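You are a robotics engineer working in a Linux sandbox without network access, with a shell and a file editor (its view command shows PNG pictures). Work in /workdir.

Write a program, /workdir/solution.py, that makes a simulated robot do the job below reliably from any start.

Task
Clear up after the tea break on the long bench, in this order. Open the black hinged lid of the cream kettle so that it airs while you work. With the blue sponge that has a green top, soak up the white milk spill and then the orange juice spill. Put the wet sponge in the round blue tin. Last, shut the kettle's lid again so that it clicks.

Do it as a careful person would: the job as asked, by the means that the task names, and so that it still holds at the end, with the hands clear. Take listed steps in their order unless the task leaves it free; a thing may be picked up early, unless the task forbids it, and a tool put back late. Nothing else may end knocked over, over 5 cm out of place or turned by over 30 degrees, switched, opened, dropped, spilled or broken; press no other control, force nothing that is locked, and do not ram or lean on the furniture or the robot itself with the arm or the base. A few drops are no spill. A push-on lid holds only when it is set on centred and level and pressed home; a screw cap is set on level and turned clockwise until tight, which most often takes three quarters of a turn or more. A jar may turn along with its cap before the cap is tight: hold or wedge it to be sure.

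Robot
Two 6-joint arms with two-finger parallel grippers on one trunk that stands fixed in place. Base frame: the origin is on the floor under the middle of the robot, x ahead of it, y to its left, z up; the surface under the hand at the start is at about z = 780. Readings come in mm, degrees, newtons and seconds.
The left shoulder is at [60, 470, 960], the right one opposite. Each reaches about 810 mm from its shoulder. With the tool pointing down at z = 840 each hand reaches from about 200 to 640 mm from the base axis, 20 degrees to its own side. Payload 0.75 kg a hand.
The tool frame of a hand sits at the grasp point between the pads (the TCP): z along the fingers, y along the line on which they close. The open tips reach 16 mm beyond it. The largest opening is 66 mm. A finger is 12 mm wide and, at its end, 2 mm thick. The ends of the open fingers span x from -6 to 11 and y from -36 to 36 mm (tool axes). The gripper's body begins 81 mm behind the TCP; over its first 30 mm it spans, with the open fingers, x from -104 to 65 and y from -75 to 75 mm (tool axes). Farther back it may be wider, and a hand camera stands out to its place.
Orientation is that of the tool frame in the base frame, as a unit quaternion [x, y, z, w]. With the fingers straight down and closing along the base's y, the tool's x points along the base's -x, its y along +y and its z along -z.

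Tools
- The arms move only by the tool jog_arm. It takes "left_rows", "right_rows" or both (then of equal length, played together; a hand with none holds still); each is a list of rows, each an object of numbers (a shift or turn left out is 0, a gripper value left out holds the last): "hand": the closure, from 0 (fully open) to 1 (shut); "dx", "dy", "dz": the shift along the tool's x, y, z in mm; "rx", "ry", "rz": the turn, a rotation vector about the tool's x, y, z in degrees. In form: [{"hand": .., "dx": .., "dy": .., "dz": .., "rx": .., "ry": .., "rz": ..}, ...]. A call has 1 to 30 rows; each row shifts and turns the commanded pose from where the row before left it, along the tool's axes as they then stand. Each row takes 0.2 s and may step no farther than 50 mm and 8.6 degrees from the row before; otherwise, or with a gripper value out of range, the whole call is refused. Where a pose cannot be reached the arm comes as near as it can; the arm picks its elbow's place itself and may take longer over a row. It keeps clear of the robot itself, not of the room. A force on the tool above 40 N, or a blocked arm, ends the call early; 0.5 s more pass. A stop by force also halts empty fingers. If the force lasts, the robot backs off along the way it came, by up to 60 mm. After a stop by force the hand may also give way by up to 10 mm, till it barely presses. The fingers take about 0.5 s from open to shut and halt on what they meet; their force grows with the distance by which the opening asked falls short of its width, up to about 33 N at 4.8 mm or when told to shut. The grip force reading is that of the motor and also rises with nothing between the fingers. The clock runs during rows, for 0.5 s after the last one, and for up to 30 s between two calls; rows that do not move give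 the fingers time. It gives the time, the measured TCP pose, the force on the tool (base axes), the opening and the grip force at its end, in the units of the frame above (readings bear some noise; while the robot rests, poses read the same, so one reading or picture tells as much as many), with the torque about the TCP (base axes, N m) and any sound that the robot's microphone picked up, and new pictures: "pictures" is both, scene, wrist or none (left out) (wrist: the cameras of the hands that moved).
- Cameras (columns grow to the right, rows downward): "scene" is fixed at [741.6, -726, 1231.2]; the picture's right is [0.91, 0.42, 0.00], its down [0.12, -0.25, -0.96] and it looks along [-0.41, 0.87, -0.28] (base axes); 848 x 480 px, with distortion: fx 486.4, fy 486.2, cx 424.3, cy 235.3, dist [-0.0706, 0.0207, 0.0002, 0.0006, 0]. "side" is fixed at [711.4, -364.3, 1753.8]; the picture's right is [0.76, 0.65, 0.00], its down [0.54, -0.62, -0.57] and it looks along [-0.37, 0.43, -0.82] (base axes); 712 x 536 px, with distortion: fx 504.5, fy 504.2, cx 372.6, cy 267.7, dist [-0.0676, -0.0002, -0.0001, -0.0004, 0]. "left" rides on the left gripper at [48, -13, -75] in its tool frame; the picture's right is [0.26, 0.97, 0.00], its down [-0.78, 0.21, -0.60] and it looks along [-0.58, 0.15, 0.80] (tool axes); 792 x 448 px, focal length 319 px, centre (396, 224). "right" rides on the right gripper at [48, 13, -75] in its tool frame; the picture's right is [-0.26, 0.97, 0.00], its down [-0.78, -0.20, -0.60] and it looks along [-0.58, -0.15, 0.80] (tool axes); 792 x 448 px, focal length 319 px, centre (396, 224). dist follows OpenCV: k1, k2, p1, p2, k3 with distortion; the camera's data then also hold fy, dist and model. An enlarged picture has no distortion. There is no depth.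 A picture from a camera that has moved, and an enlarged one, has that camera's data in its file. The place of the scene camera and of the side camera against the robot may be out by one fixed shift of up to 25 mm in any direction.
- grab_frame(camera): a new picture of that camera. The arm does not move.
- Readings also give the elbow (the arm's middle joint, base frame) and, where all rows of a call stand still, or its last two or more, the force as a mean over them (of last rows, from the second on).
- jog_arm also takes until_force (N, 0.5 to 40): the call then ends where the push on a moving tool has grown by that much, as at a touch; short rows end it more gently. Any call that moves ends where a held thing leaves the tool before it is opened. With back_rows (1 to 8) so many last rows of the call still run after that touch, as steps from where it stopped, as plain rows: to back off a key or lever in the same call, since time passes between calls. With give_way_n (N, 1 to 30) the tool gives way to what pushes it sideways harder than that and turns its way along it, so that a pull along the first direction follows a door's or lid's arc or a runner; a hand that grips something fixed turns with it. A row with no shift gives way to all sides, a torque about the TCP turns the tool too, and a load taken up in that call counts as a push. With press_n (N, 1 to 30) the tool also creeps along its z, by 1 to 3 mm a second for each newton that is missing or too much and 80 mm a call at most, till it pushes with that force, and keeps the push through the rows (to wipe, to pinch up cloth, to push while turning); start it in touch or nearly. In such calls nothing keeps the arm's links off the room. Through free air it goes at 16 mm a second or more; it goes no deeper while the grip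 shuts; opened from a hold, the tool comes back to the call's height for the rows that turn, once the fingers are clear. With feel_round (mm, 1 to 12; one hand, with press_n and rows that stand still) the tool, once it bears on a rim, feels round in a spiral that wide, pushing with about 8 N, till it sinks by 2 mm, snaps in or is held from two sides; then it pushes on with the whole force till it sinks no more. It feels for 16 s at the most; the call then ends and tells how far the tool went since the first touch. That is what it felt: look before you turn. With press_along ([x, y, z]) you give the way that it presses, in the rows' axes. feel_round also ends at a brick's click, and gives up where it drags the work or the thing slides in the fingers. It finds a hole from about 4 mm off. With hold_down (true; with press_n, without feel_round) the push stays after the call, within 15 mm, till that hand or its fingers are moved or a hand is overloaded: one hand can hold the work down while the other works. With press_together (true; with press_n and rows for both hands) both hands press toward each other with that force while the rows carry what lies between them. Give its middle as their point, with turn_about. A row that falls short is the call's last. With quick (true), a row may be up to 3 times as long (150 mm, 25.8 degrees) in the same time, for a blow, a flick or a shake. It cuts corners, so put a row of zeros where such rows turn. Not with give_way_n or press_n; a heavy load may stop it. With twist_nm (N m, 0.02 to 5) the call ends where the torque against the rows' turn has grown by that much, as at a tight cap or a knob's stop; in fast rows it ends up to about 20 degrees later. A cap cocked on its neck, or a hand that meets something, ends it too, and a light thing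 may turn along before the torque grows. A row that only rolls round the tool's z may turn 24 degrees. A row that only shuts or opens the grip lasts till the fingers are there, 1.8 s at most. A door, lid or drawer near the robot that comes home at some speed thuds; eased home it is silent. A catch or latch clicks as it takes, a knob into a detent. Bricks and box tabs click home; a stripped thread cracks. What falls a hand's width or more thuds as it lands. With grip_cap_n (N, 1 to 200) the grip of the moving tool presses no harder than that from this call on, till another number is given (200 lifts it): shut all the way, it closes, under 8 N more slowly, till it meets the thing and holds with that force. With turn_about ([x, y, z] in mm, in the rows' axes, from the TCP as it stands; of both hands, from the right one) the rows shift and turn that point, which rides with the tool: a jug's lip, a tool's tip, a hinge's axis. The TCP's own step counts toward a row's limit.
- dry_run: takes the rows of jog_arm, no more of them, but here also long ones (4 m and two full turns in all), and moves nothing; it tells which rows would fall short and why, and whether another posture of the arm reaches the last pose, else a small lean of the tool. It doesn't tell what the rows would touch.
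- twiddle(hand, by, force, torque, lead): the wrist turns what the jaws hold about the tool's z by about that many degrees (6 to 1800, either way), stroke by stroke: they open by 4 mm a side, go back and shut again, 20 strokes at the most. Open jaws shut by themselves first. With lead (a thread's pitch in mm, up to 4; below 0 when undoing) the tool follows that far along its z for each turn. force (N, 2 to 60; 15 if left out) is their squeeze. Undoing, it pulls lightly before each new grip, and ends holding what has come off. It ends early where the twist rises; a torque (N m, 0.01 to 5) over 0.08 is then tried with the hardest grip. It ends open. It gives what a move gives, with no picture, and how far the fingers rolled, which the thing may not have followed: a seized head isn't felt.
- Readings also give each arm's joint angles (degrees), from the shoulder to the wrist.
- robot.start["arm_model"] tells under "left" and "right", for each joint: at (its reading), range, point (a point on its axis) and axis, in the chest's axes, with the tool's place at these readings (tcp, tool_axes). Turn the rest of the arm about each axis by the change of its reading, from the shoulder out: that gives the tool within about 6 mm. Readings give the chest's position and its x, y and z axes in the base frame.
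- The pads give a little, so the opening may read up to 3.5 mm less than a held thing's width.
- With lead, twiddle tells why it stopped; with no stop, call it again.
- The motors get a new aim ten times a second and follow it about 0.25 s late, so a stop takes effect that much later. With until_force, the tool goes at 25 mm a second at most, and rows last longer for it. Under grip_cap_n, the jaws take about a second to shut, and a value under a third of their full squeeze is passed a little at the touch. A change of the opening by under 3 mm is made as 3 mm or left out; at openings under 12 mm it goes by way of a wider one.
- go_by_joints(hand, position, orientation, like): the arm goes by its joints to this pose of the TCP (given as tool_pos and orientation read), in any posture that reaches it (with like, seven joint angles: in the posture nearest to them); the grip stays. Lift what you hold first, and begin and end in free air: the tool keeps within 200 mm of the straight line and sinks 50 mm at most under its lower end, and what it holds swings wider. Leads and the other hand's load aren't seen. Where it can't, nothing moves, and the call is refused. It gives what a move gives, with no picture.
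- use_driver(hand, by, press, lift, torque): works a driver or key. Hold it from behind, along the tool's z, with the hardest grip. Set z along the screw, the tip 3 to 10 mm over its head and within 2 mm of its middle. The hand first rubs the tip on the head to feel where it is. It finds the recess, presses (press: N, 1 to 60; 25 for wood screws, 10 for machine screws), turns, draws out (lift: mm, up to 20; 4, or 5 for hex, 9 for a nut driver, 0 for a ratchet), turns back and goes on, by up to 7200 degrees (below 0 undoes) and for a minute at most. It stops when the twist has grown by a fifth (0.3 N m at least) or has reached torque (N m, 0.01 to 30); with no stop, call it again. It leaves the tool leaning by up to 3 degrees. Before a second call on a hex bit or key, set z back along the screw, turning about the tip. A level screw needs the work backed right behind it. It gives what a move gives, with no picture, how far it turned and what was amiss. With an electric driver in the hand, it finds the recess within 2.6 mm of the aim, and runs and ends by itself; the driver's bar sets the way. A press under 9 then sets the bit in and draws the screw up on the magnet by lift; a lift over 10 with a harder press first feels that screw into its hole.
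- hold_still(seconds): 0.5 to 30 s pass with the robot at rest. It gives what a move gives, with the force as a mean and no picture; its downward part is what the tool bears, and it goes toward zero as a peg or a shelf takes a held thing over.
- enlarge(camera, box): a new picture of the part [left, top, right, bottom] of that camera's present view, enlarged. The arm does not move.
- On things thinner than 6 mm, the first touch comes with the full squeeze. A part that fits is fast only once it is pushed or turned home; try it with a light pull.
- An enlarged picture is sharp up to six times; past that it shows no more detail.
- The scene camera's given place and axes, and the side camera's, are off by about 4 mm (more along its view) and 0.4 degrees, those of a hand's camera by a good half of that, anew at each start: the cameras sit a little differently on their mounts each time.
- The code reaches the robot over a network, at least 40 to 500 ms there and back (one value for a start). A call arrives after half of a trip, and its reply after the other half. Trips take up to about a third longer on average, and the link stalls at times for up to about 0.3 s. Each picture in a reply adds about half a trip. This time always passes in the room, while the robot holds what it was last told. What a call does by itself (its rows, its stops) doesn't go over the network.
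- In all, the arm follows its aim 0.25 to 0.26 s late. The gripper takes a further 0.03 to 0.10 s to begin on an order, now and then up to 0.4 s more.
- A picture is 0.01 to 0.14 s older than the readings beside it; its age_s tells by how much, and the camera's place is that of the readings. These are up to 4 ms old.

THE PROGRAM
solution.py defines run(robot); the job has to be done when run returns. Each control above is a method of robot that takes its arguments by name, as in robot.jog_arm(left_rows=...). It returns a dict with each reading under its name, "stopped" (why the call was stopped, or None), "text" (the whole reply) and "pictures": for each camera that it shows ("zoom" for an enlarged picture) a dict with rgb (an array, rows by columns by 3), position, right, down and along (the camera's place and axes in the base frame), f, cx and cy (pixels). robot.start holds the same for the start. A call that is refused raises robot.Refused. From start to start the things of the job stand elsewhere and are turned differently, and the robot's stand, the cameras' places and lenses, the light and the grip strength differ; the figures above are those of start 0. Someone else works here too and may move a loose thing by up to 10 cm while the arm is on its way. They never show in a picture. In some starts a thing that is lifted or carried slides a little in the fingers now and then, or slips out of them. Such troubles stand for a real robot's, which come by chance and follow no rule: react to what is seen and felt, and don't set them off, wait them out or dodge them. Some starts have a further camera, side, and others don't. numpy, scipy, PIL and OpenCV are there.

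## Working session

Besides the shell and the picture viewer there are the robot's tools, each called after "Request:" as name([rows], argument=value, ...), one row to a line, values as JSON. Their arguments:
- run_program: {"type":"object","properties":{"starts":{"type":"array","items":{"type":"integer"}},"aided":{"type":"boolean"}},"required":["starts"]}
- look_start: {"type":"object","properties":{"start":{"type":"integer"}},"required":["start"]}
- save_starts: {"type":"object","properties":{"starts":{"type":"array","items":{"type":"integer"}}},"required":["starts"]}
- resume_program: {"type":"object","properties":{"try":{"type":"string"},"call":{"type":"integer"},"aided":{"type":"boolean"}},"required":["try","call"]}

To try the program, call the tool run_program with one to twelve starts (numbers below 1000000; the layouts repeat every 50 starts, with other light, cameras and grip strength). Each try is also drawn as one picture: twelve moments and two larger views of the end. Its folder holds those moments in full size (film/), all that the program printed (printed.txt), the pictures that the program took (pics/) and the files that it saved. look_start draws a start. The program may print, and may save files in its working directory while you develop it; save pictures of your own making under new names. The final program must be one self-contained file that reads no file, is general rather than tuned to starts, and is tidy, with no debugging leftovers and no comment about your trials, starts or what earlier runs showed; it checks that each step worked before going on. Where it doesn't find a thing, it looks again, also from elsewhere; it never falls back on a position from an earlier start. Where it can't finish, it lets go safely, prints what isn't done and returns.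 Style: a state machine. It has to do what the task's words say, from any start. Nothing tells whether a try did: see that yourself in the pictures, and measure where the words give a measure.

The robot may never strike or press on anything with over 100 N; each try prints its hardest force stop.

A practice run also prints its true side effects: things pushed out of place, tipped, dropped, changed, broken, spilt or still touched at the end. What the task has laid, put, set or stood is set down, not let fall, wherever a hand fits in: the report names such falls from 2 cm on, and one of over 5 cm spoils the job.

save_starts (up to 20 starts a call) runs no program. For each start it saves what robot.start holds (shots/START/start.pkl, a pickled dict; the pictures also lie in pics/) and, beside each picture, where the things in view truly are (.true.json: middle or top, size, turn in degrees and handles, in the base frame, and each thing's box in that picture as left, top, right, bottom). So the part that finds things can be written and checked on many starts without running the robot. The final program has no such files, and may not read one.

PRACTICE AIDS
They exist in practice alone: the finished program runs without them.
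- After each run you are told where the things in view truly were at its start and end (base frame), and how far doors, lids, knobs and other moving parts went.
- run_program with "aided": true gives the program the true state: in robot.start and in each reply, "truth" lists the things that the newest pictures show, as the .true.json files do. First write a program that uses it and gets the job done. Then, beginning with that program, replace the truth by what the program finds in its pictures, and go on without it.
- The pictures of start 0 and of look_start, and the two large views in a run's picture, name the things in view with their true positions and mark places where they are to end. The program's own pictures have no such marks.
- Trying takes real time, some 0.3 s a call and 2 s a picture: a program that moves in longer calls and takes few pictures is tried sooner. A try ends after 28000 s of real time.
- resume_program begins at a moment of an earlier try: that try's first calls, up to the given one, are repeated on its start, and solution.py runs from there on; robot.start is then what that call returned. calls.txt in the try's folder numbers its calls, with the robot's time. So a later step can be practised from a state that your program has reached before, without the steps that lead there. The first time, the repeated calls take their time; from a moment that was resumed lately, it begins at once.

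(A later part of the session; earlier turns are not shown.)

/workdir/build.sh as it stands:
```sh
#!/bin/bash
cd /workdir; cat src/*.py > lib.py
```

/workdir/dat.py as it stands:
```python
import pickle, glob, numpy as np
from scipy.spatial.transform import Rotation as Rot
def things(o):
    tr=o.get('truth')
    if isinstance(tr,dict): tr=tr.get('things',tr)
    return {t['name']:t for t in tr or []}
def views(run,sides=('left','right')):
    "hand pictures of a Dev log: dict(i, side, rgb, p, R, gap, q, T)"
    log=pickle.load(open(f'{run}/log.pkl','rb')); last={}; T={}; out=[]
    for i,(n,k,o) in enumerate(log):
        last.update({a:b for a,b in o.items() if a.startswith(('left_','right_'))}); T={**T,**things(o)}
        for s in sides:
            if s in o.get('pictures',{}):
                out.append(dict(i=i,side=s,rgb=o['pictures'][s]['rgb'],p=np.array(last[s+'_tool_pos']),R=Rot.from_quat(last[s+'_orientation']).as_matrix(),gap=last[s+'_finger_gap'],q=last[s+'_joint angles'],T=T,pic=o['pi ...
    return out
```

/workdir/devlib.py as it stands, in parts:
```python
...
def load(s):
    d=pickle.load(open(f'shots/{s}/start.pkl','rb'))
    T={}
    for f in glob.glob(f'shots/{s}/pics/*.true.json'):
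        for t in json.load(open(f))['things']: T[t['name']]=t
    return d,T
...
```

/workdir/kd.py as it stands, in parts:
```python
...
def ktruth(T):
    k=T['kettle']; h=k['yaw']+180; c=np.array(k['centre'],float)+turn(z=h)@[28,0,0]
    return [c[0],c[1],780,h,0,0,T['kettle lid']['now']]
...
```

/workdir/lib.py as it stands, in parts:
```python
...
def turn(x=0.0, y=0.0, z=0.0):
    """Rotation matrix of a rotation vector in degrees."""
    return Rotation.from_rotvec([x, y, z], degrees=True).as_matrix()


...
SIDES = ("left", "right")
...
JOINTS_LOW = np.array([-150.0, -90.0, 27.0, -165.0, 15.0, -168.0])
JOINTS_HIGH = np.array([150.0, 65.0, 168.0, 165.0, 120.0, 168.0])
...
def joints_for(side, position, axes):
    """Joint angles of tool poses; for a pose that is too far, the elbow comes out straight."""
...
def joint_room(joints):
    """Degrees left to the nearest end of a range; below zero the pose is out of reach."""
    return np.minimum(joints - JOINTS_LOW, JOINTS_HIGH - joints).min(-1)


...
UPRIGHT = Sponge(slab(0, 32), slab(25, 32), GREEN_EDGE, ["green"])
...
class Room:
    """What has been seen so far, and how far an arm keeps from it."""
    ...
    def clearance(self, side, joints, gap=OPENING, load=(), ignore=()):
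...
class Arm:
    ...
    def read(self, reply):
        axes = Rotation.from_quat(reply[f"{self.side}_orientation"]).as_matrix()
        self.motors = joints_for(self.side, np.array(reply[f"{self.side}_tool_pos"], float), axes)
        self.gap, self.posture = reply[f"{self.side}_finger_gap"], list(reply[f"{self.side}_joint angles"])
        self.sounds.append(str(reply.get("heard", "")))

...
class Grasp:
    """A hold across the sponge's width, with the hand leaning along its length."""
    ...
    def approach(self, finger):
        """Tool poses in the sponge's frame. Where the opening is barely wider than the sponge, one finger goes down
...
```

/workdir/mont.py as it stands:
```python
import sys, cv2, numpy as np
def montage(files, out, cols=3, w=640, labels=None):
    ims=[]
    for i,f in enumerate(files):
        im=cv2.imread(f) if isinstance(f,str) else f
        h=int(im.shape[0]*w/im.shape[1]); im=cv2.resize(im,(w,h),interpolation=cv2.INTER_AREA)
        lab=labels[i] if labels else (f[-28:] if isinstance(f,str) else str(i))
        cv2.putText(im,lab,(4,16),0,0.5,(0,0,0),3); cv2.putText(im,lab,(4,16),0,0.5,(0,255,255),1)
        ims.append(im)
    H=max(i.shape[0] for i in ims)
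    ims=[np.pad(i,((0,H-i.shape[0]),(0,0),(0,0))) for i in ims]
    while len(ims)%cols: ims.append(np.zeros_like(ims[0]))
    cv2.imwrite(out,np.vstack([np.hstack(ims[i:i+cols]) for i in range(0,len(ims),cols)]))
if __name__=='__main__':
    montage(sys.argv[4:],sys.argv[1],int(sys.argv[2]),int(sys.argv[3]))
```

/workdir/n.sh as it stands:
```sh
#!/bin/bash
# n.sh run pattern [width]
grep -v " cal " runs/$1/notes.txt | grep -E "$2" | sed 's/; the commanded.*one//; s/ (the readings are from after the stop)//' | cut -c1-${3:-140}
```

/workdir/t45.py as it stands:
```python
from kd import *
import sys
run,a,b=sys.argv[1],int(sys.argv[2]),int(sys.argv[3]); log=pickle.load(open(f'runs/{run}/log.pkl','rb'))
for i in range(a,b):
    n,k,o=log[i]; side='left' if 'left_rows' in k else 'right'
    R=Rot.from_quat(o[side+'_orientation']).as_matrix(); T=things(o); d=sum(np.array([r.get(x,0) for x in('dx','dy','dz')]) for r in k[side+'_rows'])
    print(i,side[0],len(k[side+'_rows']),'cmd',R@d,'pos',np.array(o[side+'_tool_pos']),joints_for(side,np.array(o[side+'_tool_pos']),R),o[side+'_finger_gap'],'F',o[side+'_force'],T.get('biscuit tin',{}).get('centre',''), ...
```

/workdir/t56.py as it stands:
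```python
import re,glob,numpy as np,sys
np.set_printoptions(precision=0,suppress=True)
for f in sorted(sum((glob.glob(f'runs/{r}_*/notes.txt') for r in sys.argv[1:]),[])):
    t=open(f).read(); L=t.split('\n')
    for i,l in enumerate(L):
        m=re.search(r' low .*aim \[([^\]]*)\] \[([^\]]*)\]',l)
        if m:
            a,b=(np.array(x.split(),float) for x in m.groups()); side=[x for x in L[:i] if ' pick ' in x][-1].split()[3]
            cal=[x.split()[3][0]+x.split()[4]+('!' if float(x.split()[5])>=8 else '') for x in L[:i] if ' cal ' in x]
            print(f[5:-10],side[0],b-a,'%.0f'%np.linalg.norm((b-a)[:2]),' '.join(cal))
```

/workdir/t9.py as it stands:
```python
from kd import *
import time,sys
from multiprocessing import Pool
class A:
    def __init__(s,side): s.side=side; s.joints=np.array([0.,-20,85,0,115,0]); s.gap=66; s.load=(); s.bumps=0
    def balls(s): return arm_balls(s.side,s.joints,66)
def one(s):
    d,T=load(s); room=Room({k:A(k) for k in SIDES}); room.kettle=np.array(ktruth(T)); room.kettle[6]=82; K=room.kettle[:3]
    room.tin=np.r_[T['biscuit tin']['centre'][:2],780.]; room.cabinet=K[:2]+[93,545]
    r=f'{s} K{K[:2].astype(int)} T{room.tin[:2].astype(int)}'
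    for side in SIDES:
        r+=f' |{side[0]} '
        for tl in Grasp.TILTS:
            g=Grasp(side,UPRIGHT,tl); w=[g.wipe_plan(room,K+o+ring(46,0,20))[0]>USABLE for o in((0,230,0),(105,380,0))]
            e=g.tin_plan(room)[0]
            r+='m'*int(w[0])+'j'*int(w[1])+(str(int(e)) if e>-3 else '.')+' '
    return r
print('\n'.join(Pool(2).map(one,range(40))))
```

Request:
run_program(starts=[128,137,80,152,153,157,162,163,167,173,174,177], aided=true)

```text
start 128: the program ran to its end; ended at 324 s after 131 calls; force stops 1, the hardest at 40 N; side effects: sponge was let fall 4 cm into its place; picture: runs/040_start128/film.png
truly, at the start (base frame, mm): kettle lid middle [430.0, -254.0, 979.0], turned to -0.0 degrees (shut 0.0, open 82.0); sponge middle [337.0, 177.0, 796.0]; biscuit tin middle [681.0, -94.0, 822.0], turned -150.0 degrees; kettle middle [430.0, -282.0, 878.0], turned -90.0 degrees; kettle switch middle [333.0, -306.0, 802.0], turned to -0.0 degrees (shut 0.0, open 14.0)
truly, at the end (base frame, mm): kettle lid middle [432.0, -256.0, 979.0], turned to -0.0 degrees (shut 0.0, open 82.0); sponge middle [650.0, -110.0, 800.0]; biscuit tin middle [679.0, -97.0, 822.0], turned -149.0 degrees; yellow pot middle [450.0, -440.0, 830.0], turned 180.0 degrees; kettle switch middle [337.0, -312.0, 802.0], turned to 0.0 degrees (shut 0.0, open 14.0); kettle middle [433.0, -284.0, 878.0], turned -88.0 degrees
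truly, parts that move: kettle lid turns from 0 (shut) to 82 (open) degrees: -0 at the start, -0 to 81.7 on the way, -0 at the end; kettle switch turns from 0 (shut) to 14 (open) degrees: -0 at the start, -0 to -0 on the way, 0 at the end
All done.

start 137: the program ran to its end; ended at 337 s after 121 calls; force stops 6, the hardest at 40 N; side effects: sponge was let fall 3 cm into its place; picture: runs/040_start137/film.png
truly, at the start (base frame, mm): kettle lid middle [330.0, -254.0, 979.0], turned to -0.0 degrees (shut 0.0, open 82.0); sponge middle [359.0, 278.0, 796.0]; biscuit tin middle [530.0, -92.0, 822.0], turned 84.0 degrees; kettle middle [330.0, -282.0, 878.0], turned -90.0 degrees; old television middle [623.0, 640.0, 1272.0], turned -90.0 degrees; kettle switch middle [233.0, -306.0, 802.0], turned to -0.0 degrees (shut 0.0, open 14.0)
truly, at the end (base frame, mm): kettle lid middle [330.0, -254.0, 979.0], turned to -0.0 degrees (shut 0.0, open 82.0); sponge middle [504.0, -57.0, 800.0]; biscuit tin middle [528.0, -92.0, 822.0], turned 84.0 degrees; yellow pot middle [350.0, -440.0, 830.0], turned 180.0 degrees; old television middle [623.0, 640.0, 1272.0], turned -90.0 degrees; kettle middle [330.0, -282.0, 878.0], turned -89.0 degrees; kettle switch middle [234.0, -307.0, 802.0], turned to 0.0 degrees (shut 0.0, open 14.0)
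truly, parts that move: kettle lid turns from 0 (shut) to 82 (open) degrees: -0 at the start, -0 to 81.9 on the way, -0 at the end; kettle switch turns from 0 (shut) to 14 (open) degrees: -0 at the start, -0 to -0 on the way, 0 at the end
put_away: the left arm stopped in row 5 (left hand): the force on the tool passed its limit at 40 N (the readings are from after the stop); the commanded pose is now the measured one
recover: the left arm stopped in row 4 (left hand): the force on the tool passed its limit at 40 N (the readings are from after the stop); the commanded pose is now the measured one
All done.

start 80: the program ran to its end; ended at 417 s after 147 calls; force stops 0; side effects: none; picture: runs/040_start80/film.png
truly, at the start (base frame, mm): kettle lid middle [430.0, -354.0, 979.0], turned to -0.0 degrees (shut 0.0, open 82.0); sponge middle [342.0, 218.0, 796.0]; biscuit tin middle [682.0, -306.0, 822.0], turned -171.0 degrees; kettle middle [430.0, -382.0, 878.0], turned -90.0 degrees; kettle switch middle [333.0, -406.0, 802.0], turned to -0.0 degrees (shut 0.0, open 14.0); old television middle [723.0, 540.0, 1272.0], turned -90.0 degrees
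truly, at the end (base frame, mm): kettle lid middle [431.0, -354.0, 979.0], turned to -0.0 degrees (shut 0.0, open 82.0); sponge middle [688.0, -309.0, 800.0]; biscuit tin middle [682.0, -306.0, 822.0], turned -171.0 degrees; kettle middle [430.0, -382.0, 878.0], turned -90.0 degrees; kettle switch middle [333.0, -406.0, 802.0], turned to 0.0 degrees (shut 0.0, open 14.0); yellow pot middle [450.0, -540.0, 830.0], turned 180.0 degrees; old television middle [723.0, 540.0, 1272.0], turned -90.0 degrees
truly, parts that move: kettle lid turns from 0 (shut) to 82 (open) degrees: -0 at the start, -0 to 82 on the way, -0 at the end; kettle switch turns from 0 (shut) to 14 (open) degrees: -0 at the start, -0 to -0 on the way, 0 at the end
All done.

start 152: the program ran to its end; ended at 357 s after 136 calls; force stops 0; side effects: none; picture: runs/040_start152/film.png
truly, at the start (base frame, mm): kettle lid middle [380.0, -304.0, 979.0], turned to -0.0 degrees (shut 0.0, open 82.0); sponge middle [293.0, 196.0, 796.0]; biscuit tin middle [615.0, -114.0, 822.0], turned 87.0 degrees; kettle middle [380.0, -332.0, 878.0], turned -90.0 degrees; kettle switch middle [283.0, -356.0, 802.0], turned to -0.0 degrees (shut 0.0, open 14.0); old television middle [673.0, 590.0, 1272.0], turned -90.0 degrees; yellow pot middle [400.0, -490.0, 830.0], turned 180.0 degrees
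truly, at the end (base frame, mm): kettle lid middle [381.0, -306.0, 979.0], turned to -0.0 degrees (shut 0.0, open 82.0); sponge middle [638.0, -130.0, 800.0]; biscuit tin middle [615.0, -114.0, 822.0], turned 87.0 degrees; yellow pot middle [400.0, -490.0, 830.0], turned 180.0 degrees; kettle middle [382.0, -334.0, 878.0], turned -88.0 degrees; old television middle [673.0, 590.0, 1272.0], turned -90.0 degrees; kettle switch middle [286.0, -361.0, 802.0], turned to 0.0 degrees (shut 0.0, open 14.0)
truly, parts that move: kettle lid turns from 0 (shut) to 82 (open) degrees: -0 at the start, -0 to 81.9 on the way, -0 at the end; kettle switch turns from 0 (shut) to 14 (open) degrees: -0 at the start, -0 to -0 on the way, 0 at the end
All done.

start 153: the program ran to its end; ended at 387 s after 141 calls; force stops 0; side effects: sponge was let fall 2 cm into its place; picture: runs/040_start153/film.png
truly, at the start (base frame, mm): kettle lid middle [331.0, -303.0, 979.0], turned to -0.0 degrees (shut 0.0, open 82.0); sponge middle [288.0, 104.0, 796.0]; biscuit tin middle [590.0, -89.0, 822.0], turned -6.0 degrees; kettle middle [330.0, -331.0, 878.0], turned -90.0 degrees; old television middle [622.0, 590.0, 1272.0], turned -90.0 degrees; kettle switch middle [233.0, -355.0, 802.0], turned to -0.0 degrees (shut 0.0, open 14.0); yellow pot middle [350.0, -490.0, 830.0], turned -180.0 degrees
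truly, at the end (base frame, mm): kettle lid middle [327.0, -312.0, 979.0], turned to -0.0 degrees (shut 0.0, open 82.0); sponge middle [610.0, -100.0, 800.0]; biscuit tin middle [590.0, -89.0, 822.0], turned -6.0 degrees; old television middle [622.0, 590.0, 1272.0], turned -90.0 degrees; kettle middle [331.0, -340.0, 878.0], turned -82.0 degrees; yellow pot middle [350.0, -490.0, 830.0], turned -180.0 degrees; kettle switch middle [238.0, -377.0, 802.0], turned to 0.0 degrees (shut 0.0, open 14.0)
truly, parts that move: kettle lid turns from 0 (shut) to 82 (open) degrees: -0 at the start, -0 to 82 on the way, -0 at the end; kettle switch turns from 0 (shut) to 14 (open) degrees: -0 at the start, -0 to -0 on the way, 0 at the end
All done.

start 157: the program ran to its end; ended at 247 s after 57 calls; force stops 0; side effects: none; picture: runs/040_start157/film.png
truly, at the start (base frame, mm): kettle lid middle [331.0, -153.0, 979.0], turned to -0.0 degrees (shut 0.0, open 82.0); sponge middle [246.0, 297.0, 796.0]; biscuit tin middle [575.0, -21.0, 822.0], turned 125.0 degrees; kettle middle [330.0, -181.0, 878.0], turned -90.0 degrees; kettle switch middle [233.0, -205.0, 802.0], turned to -0.0 degrees (shut 0.0, open 14.0); yellow pot middle [350.0, -340.0, 830.0], turned -180.0 degrees
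truly, at the end (base frame, mm): kettle lid middle [331.0, -203.0, 1036.0], turned to 81.9 degrees (shut 0.0, open 82.0); sponge middle [246.0, 297.0, 796.0]; biscuit tin middle [575.0, -21.0, 822.0], turned 125.0 degrees; yellow pot middle [350.0, -340.0, 830.0], turned -180.0 degrees; old television middle [622.0, 740.0, 1272.0], turned -90.0 degrees
truly, parts that move: kettle lid turns from 0 (shut) to 82 (open) degrees: -0 at the start, -0 to 81.9 on the way, 81.9 at the end; kettle switch turns from 0 (shut) to 14 (open) degrees: -0 at the start, -0 to -0 on the way, 0 at the end
pick_sponge: neither hand gets at the sponge
pick_sponge: neither hand gets at the sponge
pick_sponge: neither hand gets at the sponge
pick_sponge: neither hand gets at the sponge
pick_sponge: neither hand gets at the sponge
pick_sponge: neither hand gets at the sponge
pick_sponge: neither hand gets at the sponge
pick_sponge: neither hand gets at the sponge
pick_sponge: neither hand gets at the sponge
pick_sponge: neither hand gets at the sponge
pick_sponge: neither hand gets at the sponge
pick_sponge: neither hand gets at the sponge
pick_sponge: neither hand gets at the sponge
pick_sponge: neither hand gets at the sponge
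pick_sponge: neither hand gets at the sponge
pick_sponge: neither hand gets at the sponge
pick_sponge: neither hand gets at the sponge
Not done: soak up the milk; soak up the juice; put the sponge in the tin; shut the kettle's lid

start 162: the program ran to its end; ended at 384 s after 132 calls; force stops 0; side effects: none; picture: runs/040_start162/film.png
truly, at the start (base frame, mm): kettle lid middle [331.0, -253.0, 979.0], turned to -0.0 degrees (shut 0.0, open 82.0); sponge middle [315.0, 270.0, 796.0]; biscuit tin middle [543.0, -211.0, 822.0], turned 87.0 degrees; kettle middle [330.0, -281.0, 878.0], turned -90.0 degrees; old television middle [622.0, 640.0, 1272.0], turned -90.0 degrees; kettle switch middle [233.0, -305.0, 802.0], turned to -0.0 degrees (shut 0.0, open 14.0); yellow pot middle [350.0, -440.0, 830.0], turned -180.0 degrees
truly, at the end (base frame, mm): kettle lid middle [330.0, -256.0, 979.0], turned to -0.0 degrees (shut 0.0, open 82.0); sponge middle [553.0, -202.0, 800.0]; biscuit tin middle [543.0, -211.0, 822.0], turned 87.0 degrees; yellow pot middle [350.0, -440.0, 830.0], turned -180.0 degrees; old television middle [622.0, 640.0, 1272.0], turned -90.0 degrees; kettle middle [331.0, -284.0, 878.0], turned -88.0 degrees; kettle switch middle [235.0, -311.0, 802.0], turned to 0.0 degrees (shut 0.0, open 14.0)
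truly, parts that move: kettle lid turns from 0 (shut) to 82 (open) degrees: -0 at the start, -0 to 81.9 on the way, -0 at the end; kettle switch turns from 0 (shut) to 14 (open) degrees: -0 at the start, -0 to -0 on the way, 0 at the end
All done.

start 163: the program ran to its end; ended at 397 s after 135 calls; force stops 0; side effects: sponge was let fall 3 cm into its place; picture: runs/040_start163/film.png
truly, at the start (base frame, mm): kettle lid middle [331.0, -253.0, 979.0], turned to -0.0 degrees (shut 0.0, open 82.0); sponge middle [320.0, 240.0, 796.0]; biscuit tin middle [571.0, -159.0, 822.0], turned -8.0 degrees; kettle middle [330.0, -281.0, 878.0], turned -90.0 degrees; old television middle [622.0, 640.0, 1272.0], turned -90.0 degrees; kettle switch middle [233.0, -305.0, 802.0], turned to -0.0 degrees (shut 0.0, open 14.0); yellow pot middle [350.0, -440.0, 830.0], turned -180.0 degrees
truly, at the end (base frame, mm): kettle lid middle [331.0, -255.0, 979.0], turned to -0.0 degrees (shut 0.0, open 82.0); sponge middle [534.0, -156.0, 800.0]; biscuit tin middle [571.0, -159.0, 822.0], turned -8.0 degrees; yellow pot middle [350.0, -440.0, 830.0], turned -180.0 degrees; old television middle [622.0, 640.0, 1272.0], turned -90.0 degrees; kettle middle [331.0, -283.0, 878.0], turned -89.0 degrees; kettle switch middle [235.0, -308.0, 802.0], turned to 0.0 degrees (shut 0.0, open 14.0)
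truly, parts that move: kettle lid turns from 0 (shut) to 82 (open) degrees: -0 at the start, -0 to 82 on the way, -0 at the end; kettle switch turns from 0 (shut) to 14 (open) degrees: -0 at the start, -0 to -0 on the way, 0 at the end
All done.

start 167: the program ran to its end; ended at 362 s after 139 calls; force stops 0; side effects: none; picture: runs/040_start167/film.png
truly, at the start (base frame, mm): kettle lid middle [331.0, -303.0, 979.0], turned to -0.0 degrees (shut 0.0, open 82.0); sponge middle [268.0, 233.0, 796.0]; biscuit tin middle [585.0, -298.0, 822.0], turned 115.0 degrees; kettle middle [330.0, -331.0, 878.0], turned -90.0 degrees; old television middle [622.0, 590.0, 1272.0], turned -90.0 degrees; kettle switch middle [233.0, -355.0, 802.0], turned to -0.0 degrees (shut 0.0, open 14.0); yellow pot middle [350.0, -490.0, 830.0], turned -180.0 degrees
truly, at the end (base frame, mm): kettle lid middle [330.0, -304.0, 979.0], turned to -0.0 degrees (shut 0.0, open 82.0); sponge middle [571.0, -284.0, 800.0]; biscuit tin middle [585.0, -298.0, 822.0], turned 115.0 degrees; old television middle [622.0, 590.0, 1272.0], turned -90.0 degrees; yellow pot middle [350.0, -490.0, 830.0], turned -180.0 degrees; kettle middle [330.0, -332.0, 878.0], turned -89.0 degrees; kettle switch middle [234.0, -358.0, 802.0], turned to 0.0 degrees (shut 0.0, open 14.0)
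truly, parts that move: kettle lid turns from 0 (shut) to 82 (open) degrees: -0 at the start, -0 to 82 on the way, -0 at the end; kettle switch turns from 0 (shut) to 14 (open) degrees: -0 at the start, -0 to -0 on the way, 0 at the end
All done.

start 173: the program ran to its end; ended at 392 s after 138 calls; force stops 0; side effects: none; picture: runs/040_start173/film.png
truly, at the start (base frame, mm): kettle lid middle [331.0, -153.0, 979.0], turned to -0.0 degrees (shut 0.0, open 82.0); sponge middle [270.0, 195.0, 796.0]; biscuit tin middle [595.0, -111.0, 822.0], turned 15.0 degrees; kettle middle [330.0, -181.0, 878.0], turned -90.0 degrees; kettle switch middle [233.0, -205.0, 802.0], turned to -0.0 degrees (shut 0.0, open 14.0); yellow pot middle [350.0, -340.0, 830.0], turned -180.0 degrees; old television middle [622.0, 740.0, 1272.0], turned -90.0 degrees
truly, at the end (base frame, mm): kettle lid middle [330.0, -154.0, 979.0], turned to -0.0 degrees (shut 0.0, open 82.0); sponge middle [596.0, -91.0, 800.0]; biscuit tin middle [595.0, -111.0, 822.0], turned 15.0 degrees; yellow pot middle [350.0, -340.0, 830.0], turned -180.0 degrees; old television middle [622.0, 740.0, 1272.0], turned -90.0 degrees
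truly, parts that move: kettle lid turns from 0 (shut) to 82 (open) degrees: -0 at the start, -0 to 81.9 on the way, -0 at the end; kettle switch turns from 0 (shut) to 14 (open) degrees: -0 at the start, -0 to -0 on the way, 0 at the end
All done.

start 174: the program ran to its end; ended at 366 s after 134 calls; force stops 0; side effects: sponge was let fall 2 cm into its place; picture: runs/040_start174/film.png
truly, at the start (base frame, mm): kettle lid middle [381.0, -203.0, 979.0], turned to -0.0 degrees (shut 0.0, open 82.0); sponge middle [296.0, 162.0, 796.0]; biscuit tin middle [617.0, -155.0, 822.0], turned 1.0 degrees; kettle middle [380.0, -231.0, 878.0], turned -90.0 degrees; kettle switch middle [283.0, -255.0, 802.0], turned to -0.0 degrees (shut 0.0, open 14.0); yellow pot middle [400.0, -390.0, 830.0], turned -180.0 degrees
truly, at the end (base frame, mm): kettle lid middle [381.0, -204.0, 979.0], turned to -0.0 degrees (shut 0.0, open 82.0); sponge middle [616.0, -114.0, 800.0]; biscuit tin middle [617.0, -155.0, 822.0], turned 1.0 degrees; yellow pot middle [400.0, -390.0, 830.0], turned -180.0 degrees; old television middle [672.0, 690.0, 1272.0], turned -90.0 degrees; kettle middle [380.0, -232.0, 878.0], turned -90.0 degrees; kettle switch middle [284.0, -257.0, 802.0], turned to 0.0 degrees (shut 0.0, open 14.0)
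truly, parts that move: kettle lid turns from 0 (shut) to 82 (open) degrees: -0 at the start, -0 to 81.7 on the way, -0 at the end; kettle switch turns from 0 (shut) to 14 (open) degrees: -0 at the start, -0 to -0 on the way, 0 at the end
All done.

start 177: the program ran to its end; ended at 422 s after 154 calls; force stops 0; side effects: none; picture: runs/040_start177/film.png
truly, at the start (base frame, mm): kettle lid middle [381.0, -303.0, 979.0], turned to -0.0 degrees (shut 0.0, open 82.0); sponge middle [304.0, 251.0, 796.0]; biscuit tin middle [605.0, -241.0, 822.0], turned -173.0 degrees; kettle middle [380.0, -331.0, 878.0], turned -90.0 degrees; kettle switch middle [283.0, -355.0, 802.0], turned to -0.0 degrees (shut 0.0, open 14.0); old television middle [672.0, 590.0, 1272.0], turned -90.0 degrees; yellow pot middle [400.0, -490.0, 830.0], turned -180.0 degrees
truly, at the end (base frame, mm): kettle lid middle [380.0, -304.0, 979.0], turned to -0.0 degrees (shut 0.0, open 82.0); sponge middle [608.0, -240.0, 800.0]; biscuit tin middle [605.0, -241.0, 822.0], turned -174.0 degrees; yellow pot middle [400.0, -490.0, 830.0], turned -180.0 degrees; kettle middle [380.0, -332.0, 878.0], turned -89.0 degrees; kettle switch middle [284.0, -358.0, 802.0], turned to 0.0 degrees (shut 0.0, open 14.0); old television middle [672.0, 590.0, 1272.0], turned -90.0 degrees
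truly, parts that move: kettle lid turns from 0 (shut) to 82 (open) degrees: -0 at the start, -0 to 82 on the way, -0 at the end; kettle switch turns from 0 (shut) to 14 (open) degrees: -0 at the start, -0 to -0 on the way, 0 at the end
pick_sponge: the left arm does not reach that far
All done.
```

```bash
cd /workdir && export OMP_NUM_THREADS=1 && ./n.sh 040_start157 'stock|corner|pick|sponge' 170 | head -12; echo; ./n.sh 040_start137 'tin \[|low|TROUBLE|opened|risen|pick' 200 | tail -8; sed -i "s/    n,k,o=log\[i\]; side=/    n,k,o=log[i]\n    if n!='jog_arm': print(i,n); continue\n    side=/; s/,T.get('sponge',{}).get('centre',''))/,T.get('sponge',{}).get('centre',''),'STOP'*bool(o['stopped']))/" t45.py; python t45.py 040_start137 68 96; python t56.py 040; ./n.sh 040_start153 'lid' 170; ./n.sh 040_start177 'pick|TROUB|sponge' 170; ./n.sh 040_start128 'tin \[|low|opened' 200
```

```text
[32] 76s stock l {juice: [91, 397]} T [250 159] S [-86 446] C None 
[32] 76s corner [75 554 0] 
[35] 85s stock r {juice: [90, 396], milk: [-6, 235]} T [249 158] S [-87 445] C [74 552] 
[37] 91s stock l {juice: [90, 392], milk: [-6, 235]} T [246 152] S [-82 442] C [77 548] 
[37] 91s corner [87 552 0] 
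[39] 96s pick left 40 98.81 -1 -8.95 
[39] 96s TROUBLE pick_sponge neither hand gets at the sponge [246 297 796] 
[40] 104s pick left 40 97.90 -1 -7.00 
[40] 104s TROUBLE pick_sponge neither hand gets at the sponge [246 297 796] 
[41] 113s pick left 40 97.99 -1 -8.41 
[41] 113s TROUBLE pick_sponge neither hand gets at the sponge [246 297 796] 
[42] 121s pick left 40 97.97 -1 -9.60 

[44] 103s pick left 40 18.03 -1 40.00 
[47] 116s pick left 40 11.24 -1 40.00 
[79] 227s tin [527.2 -92.5 780 ] [530 -92 822] 11.00 [-49.9 62.7 32.5 1.8 54.5 1.7] 
[87] 252s low 10.74 [524.1 -96 780 ] miss [-0.6 -0.1 2.5] aim [-16.9 29.1 53.7] [-25 29 55] 
[88] 254s opened [505 -57 800] 
[90] 258s TROUBLE put_away the left arm stopped in row 5 (left hand): the force on the tool passed its limit at 40 N [504 -57 800] 
[94] 263s TROUBLE recover the left arm stopped in row 4 (left hand): the force on the tool passed its limit at 40 N [504 -57 800] 
[108] 305s lowered | lid 5.40 [0 0 0] 1
68 l 5 cmd [ 1.6 -5.7 62.8] pos [433.6 162.  843.4] [ -53.8   30.3   98.7   49.8   51.6 -111.3] 52.6 F [0.6, 1.0, -10.4] [530.0, -92.0, 822.0] [432.0, 139.0, 831.0] 
69 l 7 cmd [-138.1   90.1   -5.1] pos [324.4 278.2 848.5] [ -58.5   16.4  123.7   45.5   61.4 -138.2] 52.6 F [8.8, -11.3, -9.4] [530.0, -92.0, 822.0] [326.0, 261.0, 832.0] 
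70 r 7 cmd [127.6 112.8  -8.7] pos [ 347.   -10.6 1106. ] [ 50.6  10.2  79.7  26.7  51.4 107. ] 66.0 F [-9.9, -14.4, -7.0] [530.0, -92.0, 822.0] [326.0, 261.0, 832.0] 
71 r 1 cmd [0. 0. 0.] pos [ 346.8   -9.5 1106.6] [ 50.7  10.3  79.4  26.7  51.4 107.3] 66.0 F [-10.7, -13.8, -7.5] [530.0, -92.0, 822.0] [326.0, 261.0, 832.0] 
72 l 2 cmd [0. 0. 0.] pos [323.9 278.9 848.8] [ -58.5   16.2  123.9   45.5   61.4 -138.2] 52.6 F [5.7, -8.0, -9.2] [530.0, -92.0, 822.0] [326.0, 261.0, 832.0] 
73 l 8 cmd [  78.9 -164.7  -19.1] pos [437.5 141.4 833.3] [ -54.8   34.1   93.9   48.9   52.5 -110.4] 52.6 F [-10.4, 12.0, 4.6] [530.0, -92.0, 822.0] [436.0, 118.0, 821.0] 
74 l 30 cmd [ 30.5   8.7 -21.4] pos [473.9 148.3 802.4] [ -51.    40.2   89.7   52.    49.  -111.4] 52.8 F [8.6, -10.8, -1.6] [530.0, -92.0, 822.0] [472.0, 125.0, 796.0] 
75 l 23 cmd [-31.   -8.9 -12.2] pos [446.8 141.4 802.4] [ -54.2   38.7   92.9   52.5   50.  -115. ] 52.8 F [-8.8, 16.1, 9.2] [530.0, -92.0, 822.0] [444.0, 118.0, 796.0] 
76 l 5 cmd [ 1.9 -6.7 69. ] pos [439.1 137.2 843.4] [ -54.9   33.6   92.2   47.4   54.  -108.1] 52.6 F [-0.1, 2.0, -9.9] [530.0, -92.0, 822.0] [438.0, 114.0, 832.0] 
77 l 9 cmd [-162.2  114.1   40. ] pos [314.5 280.6 900.9] [ -59.1    7.4  122.9   40.9   68.2 -130.6] 52.6 F [8.4, -11.9, -6.5] [530.0, -92.0, 822.0] [318.0, 264.0, 887.0] 
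78 r 1 cmd [0. 0. 0.] pos [ 347.9   -7.1 1108.4] [ 50.8  10.6  78.9  26.6  51.2 107.2] 66.0 F [-1.8, -2.2, 0.5] [530.0, -92.0, 822.0] [318.0, 264.0, 887.0] 
79 l 2 cmd [0. 0. 0.] pos [313.7 281.2 901. ] [ -59.3    7.3  123.1   41.    68.3 -130.7] 52.6 F [8.1, -10.7, -6.5] [530.0, -92.0, 822.0] [317.0, 264.0, 887.0] 
80 r 14 cmd [  87.5 -344.3  275.4] pos [ 288.5 -472.6 1190.9] [ -1.1 -20.7  85.3   0.5 113.3   0.1] 66.0 F [0.0, 1.0, -11.4] [530.0, -92.0, 822.0] [317.0, 265.0, 887.0] 
81 l 18 cmd [-113.8 -319.5  129.1] pos [521.4 -51.1 956.4] [-48.1  54.2  30.2  -1.4  59.   -5.3] 52.6 F [-23.6, 24.5, -3.4] [530.0, -92.0, 822.0] [518.0, -72.0, 948.0] 
82 r 10 cmd [125.3 133.5 -38.4] pos [ 417.  -383.5 1094.6] [-12.   10.6  90.3  56.4 107.1  -6.6] 66.0 F [3.5, -0.7, 7.0] [530.0, -92.0, 822.0] [518.0, -72.0, 948.0] 
83 r 1 cmd [0. 0. 0.] pos [ 417.5 -383.5 1094.3] [-12.1  10.6  90.5  56.6 106.9  -6.6] 66.0 F [0.1, -0.9, 4.3] [530.0, -92.0, 822.0] [519.0, -72.0, 949.0] 
84 l 1 cmd [-5.1 -1.2 -0.3] pos [518.5 -53.9 957.2] [-47.7  54.3  29.9  -4.4  59.2  -3.3] 52.6 F [4.0, -6.3, 3.4] [530.0, -92.0, 822.0] [515.0, -74.0, 948.0] 
85 l 11 cmd [-12.9  14.2 -91.4] pos [510.5 -44.4 865.3] [-47.4  60.8  31.6  -5.4  60.   -2.7] 52.6 F [8.6, -9.6, 5.7] [530.0, -92.0, 822.0] [506.0, -63.0, 853.0] 
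86 l 2 cmd [ 0.3 -6.  -5.5] pos [512.  -46.9 857.5] [-47.7  62.1  30.6  -4.6  59.3  -3.6] 52.6 F [-22.7, 25.9, 0.6] [530.0, -92.0, 822.0] [508.0, -65.0, 845.0] 
87 l 2 cmd [ -5.9   5.9 -17.8] pos [508.9 -44.8 848.4] [-47.7  62.5  31.1  -4.8  59.7  -3. ] 52.6 F [1.9, -1.0, 4.1] [530.0, -92.0, 822.0] [505.0, -63.0, 835.0] 
88 l 2 cmd [0. 0. 0.] pos [509.3 -43.6 846.4] [-47.6  62.5  31.5  -4.7  59.5  -3.4] 65.5 F [7.3, -6.9, 5.7] [529.0, -92.0, 822.0] [505.0, -57.0, 800.0] 
89 l 7 cmd [ 5.6 -7.1 52.5] pos [512.9 -48.  867.4] [-47.7  62.7  27.5  -4.6  61.7  -3. ] 65.5 F [-21.7, 23.1, -2.6] [528.0, -92.0, 822.0] [504.0, -57.0, 800.0] STOP
90 l 5 cmd [-3.4 -5.4 27.5] pos [511.8 -49.1 870.9] [-47.7  61.3  29.9  -5.2  60.   -2.8] 65.5 F [-23.6, 24.8, -1.1] [528.0, -92.0, 822.0] [504.0, -57.0, 800.0] STOP
91 l 1 cmd [0. 0. 0.] pos [511.8 -49.  871. ] [-47.7  61.3  29.9  -5.   60.1  -3. ] 65.5 F [-13.8, 16.4, -0.7] [528.0, -92.0, 822.0] [504.0, -57.0, 800.0] 
92 l 5 cmd [-8.6  9.1 57.4] pos [510.7 -48.3 879.2] [-47.7  59.1  33.   -5.3  58.3  -2.8] 65.5 F [-11.0, 11.2, 2.6] [528.0, -92.0, 822.0] [504.0, -57.0, 800.0] STOP
93 l 4 cmd [-7.6  8.2 49. ] pos [508.  -45.2 890.2] [-47.7  57.1  34.6  -5.3  58.8  -2.8] 65.5 F [-24.6, 26.6, -3.3] [528.0, -92.0, 822.0] [504.0, -57.0, 800.0] STOP
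94 l 4 cmd [-4.7  5.5 37.8] pos [505.  -43.7 890.6] [-47.6  55.7  37.3  -5.9  57.6  -2.4] 65.5 F [-24.7, 26.1, -2.2] [528.0, -92.0, 822.0] [504.0, -57.0, 800.0] STOP
95 l 21 cmd [  6.8 510.7 225.6] pos [500.7 -32.4 901.5] [-47.3  51.8  42.5  -5.6  57.   -1.8] 65.5 F [-17.1, 19.3, -0.7] [528.0, -92.0, 822.0] [504.0, -57.0, 800.0] STOP
040_start128 r [-4. -3.  3.] 5 kr kr kr tl sl tr sl sr tl
040_start137 l [-8. -0.  1.] 8 kr kr kr sl tl sl sl tr
040_start152 r [-0. -6. -0.] 6 kr kr kr sl tr sl sl sr sr tl
040_start153 r [-0. -2.  1.] 2 kr kr kr tl sl tr sl sl tr sr tl
040_start162 r [ 2.  2. -5.] 3 kr kr kr kr sr sl tl sl sl sr tl
040_start163 r [ 2.  1. -2.] 2 kr kr kr kr kr tr sr tl sl sl sr sr tl
040_start167 r [-3. -4. -2.] 5 kr kr kr sl tr sl sr tl
040_start173 r [-1. -0. -2.] 1 kr kr kr kr tl sl tr sl sr tl
040_start174 r [-4.  3. -0.] 5 kr kr kr sr sl tl sl sl sr tl
040_start177 r [-0.  1. -6.] 1 kr kr kr sl tr sl sl tr sr sr tl
040_start80 r [ 0. -1. -7.] 1 kr kr kr tl sl tr sl sr sr tl
[10] 25s levered 6 6.70 | lid 5.40 [0 -1 0] 0
[13] 28s drawn [54.3 4.9 208.5] 2.66 0.82 | lid 2.90 [0 -1 0] 0
[25] 51s knob 23.00 | lid 2.80 [0 -1 0] 0
[27] 53s trial 0.76 0.60 | lid 16.40 [0 0 0] 0
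[28] 58s swung | lid 78.20 [2 -4 0] 3
[33] 68s tinfit [603.7 -58 775.1 -1.6 -1.9 0.4] 0.85 117 | lid 81.90 [2 -4 0] 3
[107] 306s low 22.95 [586.4 -96.1 780 ] miss [1.5 0.7 1.7] aim [15.5 -18.5 40.6] [15 -20 42] | lid 82.00 [1 -8 0] 7
[112] 312s risen 0.79 33882 [610 -100 800] | lid 82.00 [0 -9 0] 8
[126] 351s knob 23.00 | lid 81.80 [0 -9 0] 8
[127] 355s lowered | lid 5.00 [1 -9 0] 8
[138] 374s pressed 9 | lid -0.00 [1 -9 0] 8
[33] 82s pick left -20 160.59 -1 17.33 
[36] 89s sponge [308.5 247.3 780.2 159.3 -1.4 0.6] 0.92 179 [304 251 796] 
[42] 107s sponge [310.4 246.9 781.1 158.7 -2 -1.8] 0.87 234 [304 251 796] 
[42] 107s TROUBLE pick_sponge the left arm does not reach that far [304 251 796] 
[47] 115s pick left -20 339.35 -1 19.02 
[50] 125s sponge [306.9 250.2 780.8 339 1.8 0.6] 0.91 145 [304 251 796] 
[52] 130s sponge [308.1 250.2 782.7 338.9 3.1 -0.5] 0.89 227 [304 251 796] 
[95] 270s pick right -20 198.66 1 40.00 
[99] 287s sponge [374.8 -3.1 778.4 199.4 -0.9 -0 ] 0.91 120 [380 -4 796] 
[99] 287s pick right -20 199.43 -1 40.00 
[102] 296s sponge [373.3 -2.4 778.4 199.4 0.1 0.6] 0.92 167 [380 -4 796] 
[105] 302s sponge [375.4 -3.1 781.7 199.6 -2.5 -0.5] 0.89 204 [380 -4 796] 
[107] 304s sponge [375.1 -3.7 781.7 199.5 -2.5 -0.3] 0.88 223 [380 -4 796] 
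[65] 174s low [392 84 811] 
[66] 176s opened [389 82 796] 
[87] 224s tin [683.6 -88.9 780 ] [681 -94 822] 9.61 [35.6 63.9 30.9 -18.5 57.7 28.3] 
[97] 253s low 9.13 [682.1 -83.5 780 ] miss [1.6 0.7 4.2] aim [-25.9 -22.7 57.2] [-30 -26 60] 
[98] 254s opened [651 -109 800] 
[117] 298s lowered | lid 6.90 [3 -2 0] 2
```

```bash
cd /workdir && export OMP_NUM_THREADS=1 && cat > t58.py <<'EOF'
from kd import *
import sys
run,a,b=sys.argv[1],int(sys.argv[2]),int(sys.argv[3]); log=pickle.load(open(f'runs/{run}/log.pkl','rb'))
def pose(o,s): return np.array(o[s+'_tool_pos']),Rot.from_quat(o[s+'_orientation']).as_matrix()
aim={s:pose(log[0][2],s) for s in SIDES}
for i,(n,k,o) in enumerate(log[1:b],1):
    if n!='jog_arm': s=k['hand']; aim[s]=pose(log[i-1][2],s); continue
    s='left' if 'left_rows' in k else 'right'; p,R=aim[s]; path=[joints_for(s,p,R)]
    for r in k[s+'_rows']: p=p+R@[r.get(x,0) for x in('dx','dy','dz')]; R=R@turn(*[r.get(x,0) for x in('rx','ry','rz')]); path.append(joints_for(s,p,R))
    aim[s]=p,R; q=joints_for(s,*pose(o,s))
    if i>=a: print(i,s[0],len(path)-1,'from',path[0][[1,2,4]],'to',path[-1][[1,2,4]],'got',q[[1,2,4]],np.array(o[s+'_joint angles'])[[1,3,5]],'lead',(path[-1]-q)[[1,2,4]],'F %.0f'%np.linalg.norm(o[s+'_force']),(o['stopped'] or '')[:16], o['text'][:400] if o['stopped'] and len(sys.argv)>4 else '')
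    if o['stopped'] or 'now the measured' in o['text']: aim[s]=pose(o,s)
EOF
python t58.py 040_start137 81 97;  python t58.py 040_start137 89 90 x
```

```text
81 l 18 from [  5.4 123.6  67.9] to [53.3 30.9 57.7] got [54.2 30.2 59. ] [54.3 29.9 59.2] lead [-0.9  0.8 -1.3] F 34  
82 r 10 from [-21.4  84.4 113.7] to [ 10.5  90.7 106.3] got [ 10.6  90.3 107.1] [ 10.6  90.2 107.1] lead [-0.1  0.4 -0.8] F 8  
83 r 1 from [ 10.5  90.7 106.3] to [ 10.5  90.7 106.3] got [ 10.6  90.5 106.9] [ 10.7  90.3 107. ] lead [-0.1  0.2 -0.6] F 4  
84 l 1 from [53.3 30.9 57.7] to [53.6 30.2 59.2] got [54.3 29.9 59.2] [54.4 29.7 59.4] lead [-0.7  0.3 -0. ] F 8  
85 l 11 from [53.6 30.2 59.2] to [60.2 31.9 59.5] got [60.8 31.6 60. ] [60.9 31.3 60.1] lead [-0.6  0.3 -0.5] F 14  
86 l 2 from [60.2 31.9 59.5] to [61.6 30.4 58.8] got [62.1 30.6 59.3] [62.1 30.5 59.4] lead [-0.5 -0.2 -0.6] F 34  
87 l 2 from [61.6 30.4 58.8] to [62.4 31.6 59.6] got [62.5 31.1 59.7] [62.7 30.8 59.9] lead [-0.1  0.4 -0.1] F 5  
88 l 2 from [62.4 31.6 59.6] to [62.4 31.6 59.6] got [62.5 31.5 59.5] [62.8 30.9 59.9] lead [-0.1  0.1  0.1] F 12  
89 l 7 from [62.4 31.6 59.6] to [58.5 30.7 59.6] got [62.7 27.5 61.7] [62.9 27.1 62. ] lead [-4.2  3.2 -2.1] F 32 stopped in row 7 
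90 l 5 from [62.7 27.5 61.7] to [58.5 31.6 59. ] got [61.3 29.9 60. ] [61.5 29.4 60.3] lead [-2.8  1.7 -1. ] F 34 stopped in row 5 
91 l 1 from [61.3 29.9 60. ] to [61.3 29.9 60. ] got [61.3 29.9 60.1] [61.5 29.5 60.3] lead [-0.   0.1 -0.1] F 21  
92 l 5 from [61.3 29.9 60. ] to [50.4 41.2 56.6] got [59.1 33.  58.3] [59.4 32.4 58.7] lead [-8.6  8.2 -1.8] F 16 stopped in row 4 
93 l 4 from [59.1 33.  58.3] to [50.4 41.2 56.6] got [57.1 34.6 58.8] [57.3 34.4 58.9] lead [-6.7  6.6 -2.2] F 36 stopped in row 4 
94 l 4 from [57.1 34.6 58.8] to [50.4 41.2 56.6] got [55.7 37.3 57.6] [55.9 37.  57.7] lead [-5.3  3.9 -1. ] F 36 stopped in row 4 
95 l 21 from [55.7 37.3 57.6] to [-20.   84.4 118.9] got [51.8 42.5 57. ] [52.  42.2 57.1] lead [-71.8  42.   61.9] F 26 stopped in row 3 
96 l 21 from [51.8 42.5 57. ] to [-20.   84.4 118.9] got [-21.7  87.3 117.3] [-21.6  87.2 117.3] lead [ 1.7 -2.8  1.5] F 18  
89 l 7 from [62.4 31.6 59.6] to [58.5 30.7 59.6] got [62.7 27.5 61.7] [62.9 27.1 62. ] lead [-4.2  3.2 -2.1] F 32 stopped in row 7 clock: 256.1
left_tool_pos: [512.9, -48.0, 867.4]
left_orientation: [0.359, 0.901, -0.139, 0.202]
left_force: [-21.7, 23.1, -2.6]
left_wrist_torque: [-0.36, -0.26, 0.05]
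left_finger_gap: 65.5
left_gripper_force: 0.0
left_joint angles: [47.7, 62.9, 0.0, 27.1, 4.6, 62.0, 3.0]
left_elbow: [258.1, 251.9, 1043.2]
right_tool_pos: [418.0, -383.9, 1092.7]
right_orientation: [0.02, 0.854, 0.502, -0.134]
ri
```

```bash
cd /workdir && export OMP_NUM_THREADS=1 && ./build.sh && cat > t59.py <<'EOF'
exec(open('t9.py').read().split('def one')[0])
s=int(sys.argv[1])
d,T=load(s); room=Room({k:A(k) for k in SIDES}); room.kettle=np.array(ktruth(T)); room.kettle[6]=82; K=room.kettle[:3]
room.tin=np.r_[T['biscuit tin']['centre'][:2],780.]; room.cabinet=K[:2]+[93,545]
S=np.r_[T['sponge']['centre'][:2],780.]; h=float(sys.argv[2]); print(S)
for side in ('left',):
  for tl in (0,15,30,40,-20,-35):
    for flip in (0,180):
        for finger in (-1,1):
            g=Grasp(side,UPRIGHT,tl); spin=turn(z=h+flip); Q=np.array([joints_for(side,S+spin@p,spin@R) for p,R in g.approach(finger)])
            print(tl,flip,finger,'room',joint_room(Q).round(),np.minimum(Q-JOINTS_LOW,JOINTS_HIGH-Q).argmin(1),'clear',room.clearance(side,Q,ignore=('arm','bench','sponge')).round(),Q[2].round())
EOF
python t59.py 7 98; grep -l "start7\b\|start57\|start107" -r runs/*/calls.txt 2>/dev/null | head; ls -d runs/*start7 runs/*start57; python - <<'EOF'
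import pickle,sys
sys.path.insert(0,'/workdir')
from dat import things
log=pickle.load(open('/workdir/runs/040_start153/log.pkl','rb')); last=None
for i,(n,k,o) in enumerate(log):
    T=things(o)
    if 'kettle' in T and T['kettle']['yaw']!=last: last=T['kettle']['yaw']; print(i,[a for a in k if 'rows' in a],T['kettle']['centre'],last,o['right_tool_pos'])
EOF
```

```text
[246. 297. 780.]
0 0 -1 room [28. 43. 41. 38. 26. 19.] [5 2 2 2 4 4] clear [ 30.  43.  30.  15.  -3. -15.] [ -30.   13.  127.  -16.   58. -117.]
0 0 1 room [28. -1.  5.  2. 20. 20.] [5 5 5 5 4 4] clear [ 30.  -5. -19. -11.  12.  11.] [-62.  -3. 151.  42.  32. 163.]
0 180 -1 room [32. 20. 17. 16. 20. 20.] [2 2 4 4 4 4] clear [ 30.  -5. -19. -11.  13.  13.] [-63.  -2. 149.  42.  32. -17.]
0 180 1 room [32. 44. 42. 39. 27. 19.] [2 2 2 2 4 4] clear [ 30.  43.  30.  15.  -3. -14.] [-31.  14. 126. -16.  59.  62.]
15 0 -1 room [14. 38. 39. 37. 19. 11.] [5 5 5 5 5 5] clear [ 31.  44.  30.  15.  -2. -13.] [ -37.   18.  120.   -5.   68. -129.]
15 0 1 room [14. -1.  1. -1.  8. 15.] [5 5 5 5 5 5] clear [ 31.  -5. -18. -10.  14.  13.] [-66.   6. 140.  34.  49. 167.]
15 180 -1 room [22.  4. -2. -4.  7. 10.] [2 4 4 4 4 4] clear [ 28.  -5. -20. -10.  12.  10.] [-56.  -8. 159.  66.  13. -33.]
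15 180 1 room [22. 36. 34. 31. 17.  7.] [2 2 2 2 4 4] clear [ 28.  42.  30.  15.  -3. -15.] [-22.  10. 134. -31.  52.  79.]
30 0 -1 room [ 8. 31. 31. 30. 11.  4.] [5 5 5 5 5 5] clear [ 29.  43.  30.  15.  -1. -12.] [ -43.   25.  112.    3.   79. -137.]
30 0 1 room [ 8. -2. -1. -3.  2.  8.] [5 5 5 5 5 5] clear [ 29.  -8. -15. -10.  14.  13.] [-67.  16. 129.  29.  65. 169.]
30 180 -1 room [13. -9.  0.  1.  9. 13.] [2 5 2 4 4 4] clear [ 23.  -8. -20. -12.  10.   4.] [ -42.   -9.  168. -163.   16. -151.]
30 180 1 room [13. 29. 27. 25. 13. 10.] [2 2 2 2 2 2] clear [ 23.  39.  28.  14.  -4. -17.] [-13.  10. 141. -49.  51. 102.]
40 0 -1 room [ 6. 28. 28. 26.  9.  2.] [5 5 5 5 5 5] clear [ 26.  42.  30.  15.  -2. -13.] [ -47.   30.  107.    8.   87. -140.]
40 0 1 room [ 6. -3. -2. -3.  0.  5.] [5 5 5 5 5 5] clear [ 26.  -7. -16. -13.  12.  11.] [-67.  23. 122.  27.  75. 170.]
40 180 -1 room [ 9. -5. -3. -1. 10. 13.] [2 2 2 2 2 2] clear [ 18. -12. -19. -16.   3.  -1.] [ -27.   -2.  171. -142.   36. -157.]
40 180 1 room [ 9. 25. 24. 21. 10.  7.] [2 2 2 2 2 2] clear [ 18.  37.  27.  13.  -5. -17.] [ -7.  12. 144. -61.  53. 118.]
-20 0 -1 room [18. 33. 31. 28. 15.  5.] [2 2 2 2 4 4] clear [ 27.  41.  29.  15.  -4. -16.] [-18.   9. 137. -37.  51. -92.]
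-20 0 1 room [ 18.  -4.  -8. -10.   5.   8.] [2 4 4 4 4 4] clear [ 27.  -6. -20. -14.   9.   6.] [-50. -10. 164. 109.   7. 108.]
-20 180 -1 room [47. 35. 33. 34. 40. 41.] [2 2 2 2 2 4] clear [ 30.  -6. -16. -10.  14.  13.] [-67.  11. 135.  32.  54. -12.]
-20 180 1 room [47. 43. 44. 45. 41. 39.] [2 4 1 1 2 2] clear [ 30.  44.  30.  15.  -2. -13.] [-40.  21. 116.  -2.  72.  47.]
-35 0 -1 room [10. 26. 25. 22. 11.  7.] [2 2 2 2 2 2] clear [ 20.  38.  27.  13.  -5. -17.] [ -9.  11. 143. -55.  51. -68.]
-35 0 1 room [10. -4. -2. -0. 10. 13.] [2 2 2 2 2 2] clear [ 20. -10. -19. -17.   2.  -2.] [ -32.   -5.  170. -148.   28.   24.]
-35 180 -1 room [38. 46. 44. 44. 43. 39.] [4 4 2 1 1 1] clear [ 27.  -8. -19. -14.  11.  11.] [-67.  21. 124.  28.  70. -11.]
-35 180 1 room [38. 32. 36. 37. 43. 41.] [4 4 1 1 1 1] clear [ 27.  43.  30.  15.  -3. -16.] [-46.  29. 108.   5.  83.  41.]
runs/007_start7
runs/008_start7
runs/025_start7
0 [] [330.0, -331.0, 878.0] -90.0 [297.9, -293.9, 1162.1]
28 ['right_rows'] [332.0, -335.0, 878.0] -87.0 [340.0, -383.1, 1068.0]
105 ['right_rows'] [331.0, -339.0, 878.0] -83.0 [597.7, -104.7, 859.3]
109 ['right_rows'] [330.0, -339.0, 878.0] -82.0 [601.6, -106.0, 854.4]ls: cannot access 'runs/*start57': No such file or directory
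```

```bash
cd /workdir && export OMP_NUM_THREADS=1 && grep -E "pick|sponge|down|grip|TROUB" runs/025_start7/notes.txt | head -12 | cut -c1-150; cat runs/025_start7/printed.txt | head; python - <<'EOF'
import pickle,cv2,numpy as np,glob
ims=[]
for run,ids in (('040_start157',[32,37,39]),('025_start7',None)):
    log=pickle.load(open(f'runs/{run}/log.pkl','rb'))
    if ids is None: ids=[i for i,e in enumerate(log) if e[1].get('pictures') and 'left_rows' in e[1] and e[2]['left_tool_pos'][2]<950][:3]; print(ids)
    for i in ids:
        while 'pictures' not in log[i][1]: i-=1
        im=(255*(list(log[i][2]['pictures'].values())[0]['rgb'][...,::-1]/255)**.6).astype(np.uint8).copy(); cv2.putText(im,f'{run} {i}',(8,24),0,.8,(0,0,255),2); ims.append(im)
ims.append(cv2.resize(cv2.imread('runs/040_start157/film/00_0s.png'),(792,448)))
while len(ims)%2: ims.append(ims[0]*0)
cv2.imwrite('v/a.png',np.vstack([np.hstack(ims[k:k+2]) for k in range(0,len(ims),2)]))
EOF
```

```text
seat [43.2 1.1 186.2] -0.84; 6: gap 20.5 dz 10 lid 7.5 fit 6.7 m0.74; 9: gap 20.5 dz 9 lid 7.5 fit 6.9 m0.68; 12: gap 20.5 dz 9 lid 7.0 fit 7.0 m0.63; 15: gap 20.5 dz 10 lid 6.3 fit 7.8 m0.70; 18: gap 20.8 dz 10 lid 6.8 fit 4.4 m0.68
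[]grep: runs/025_start7/notes.txt: No such file or directory
```

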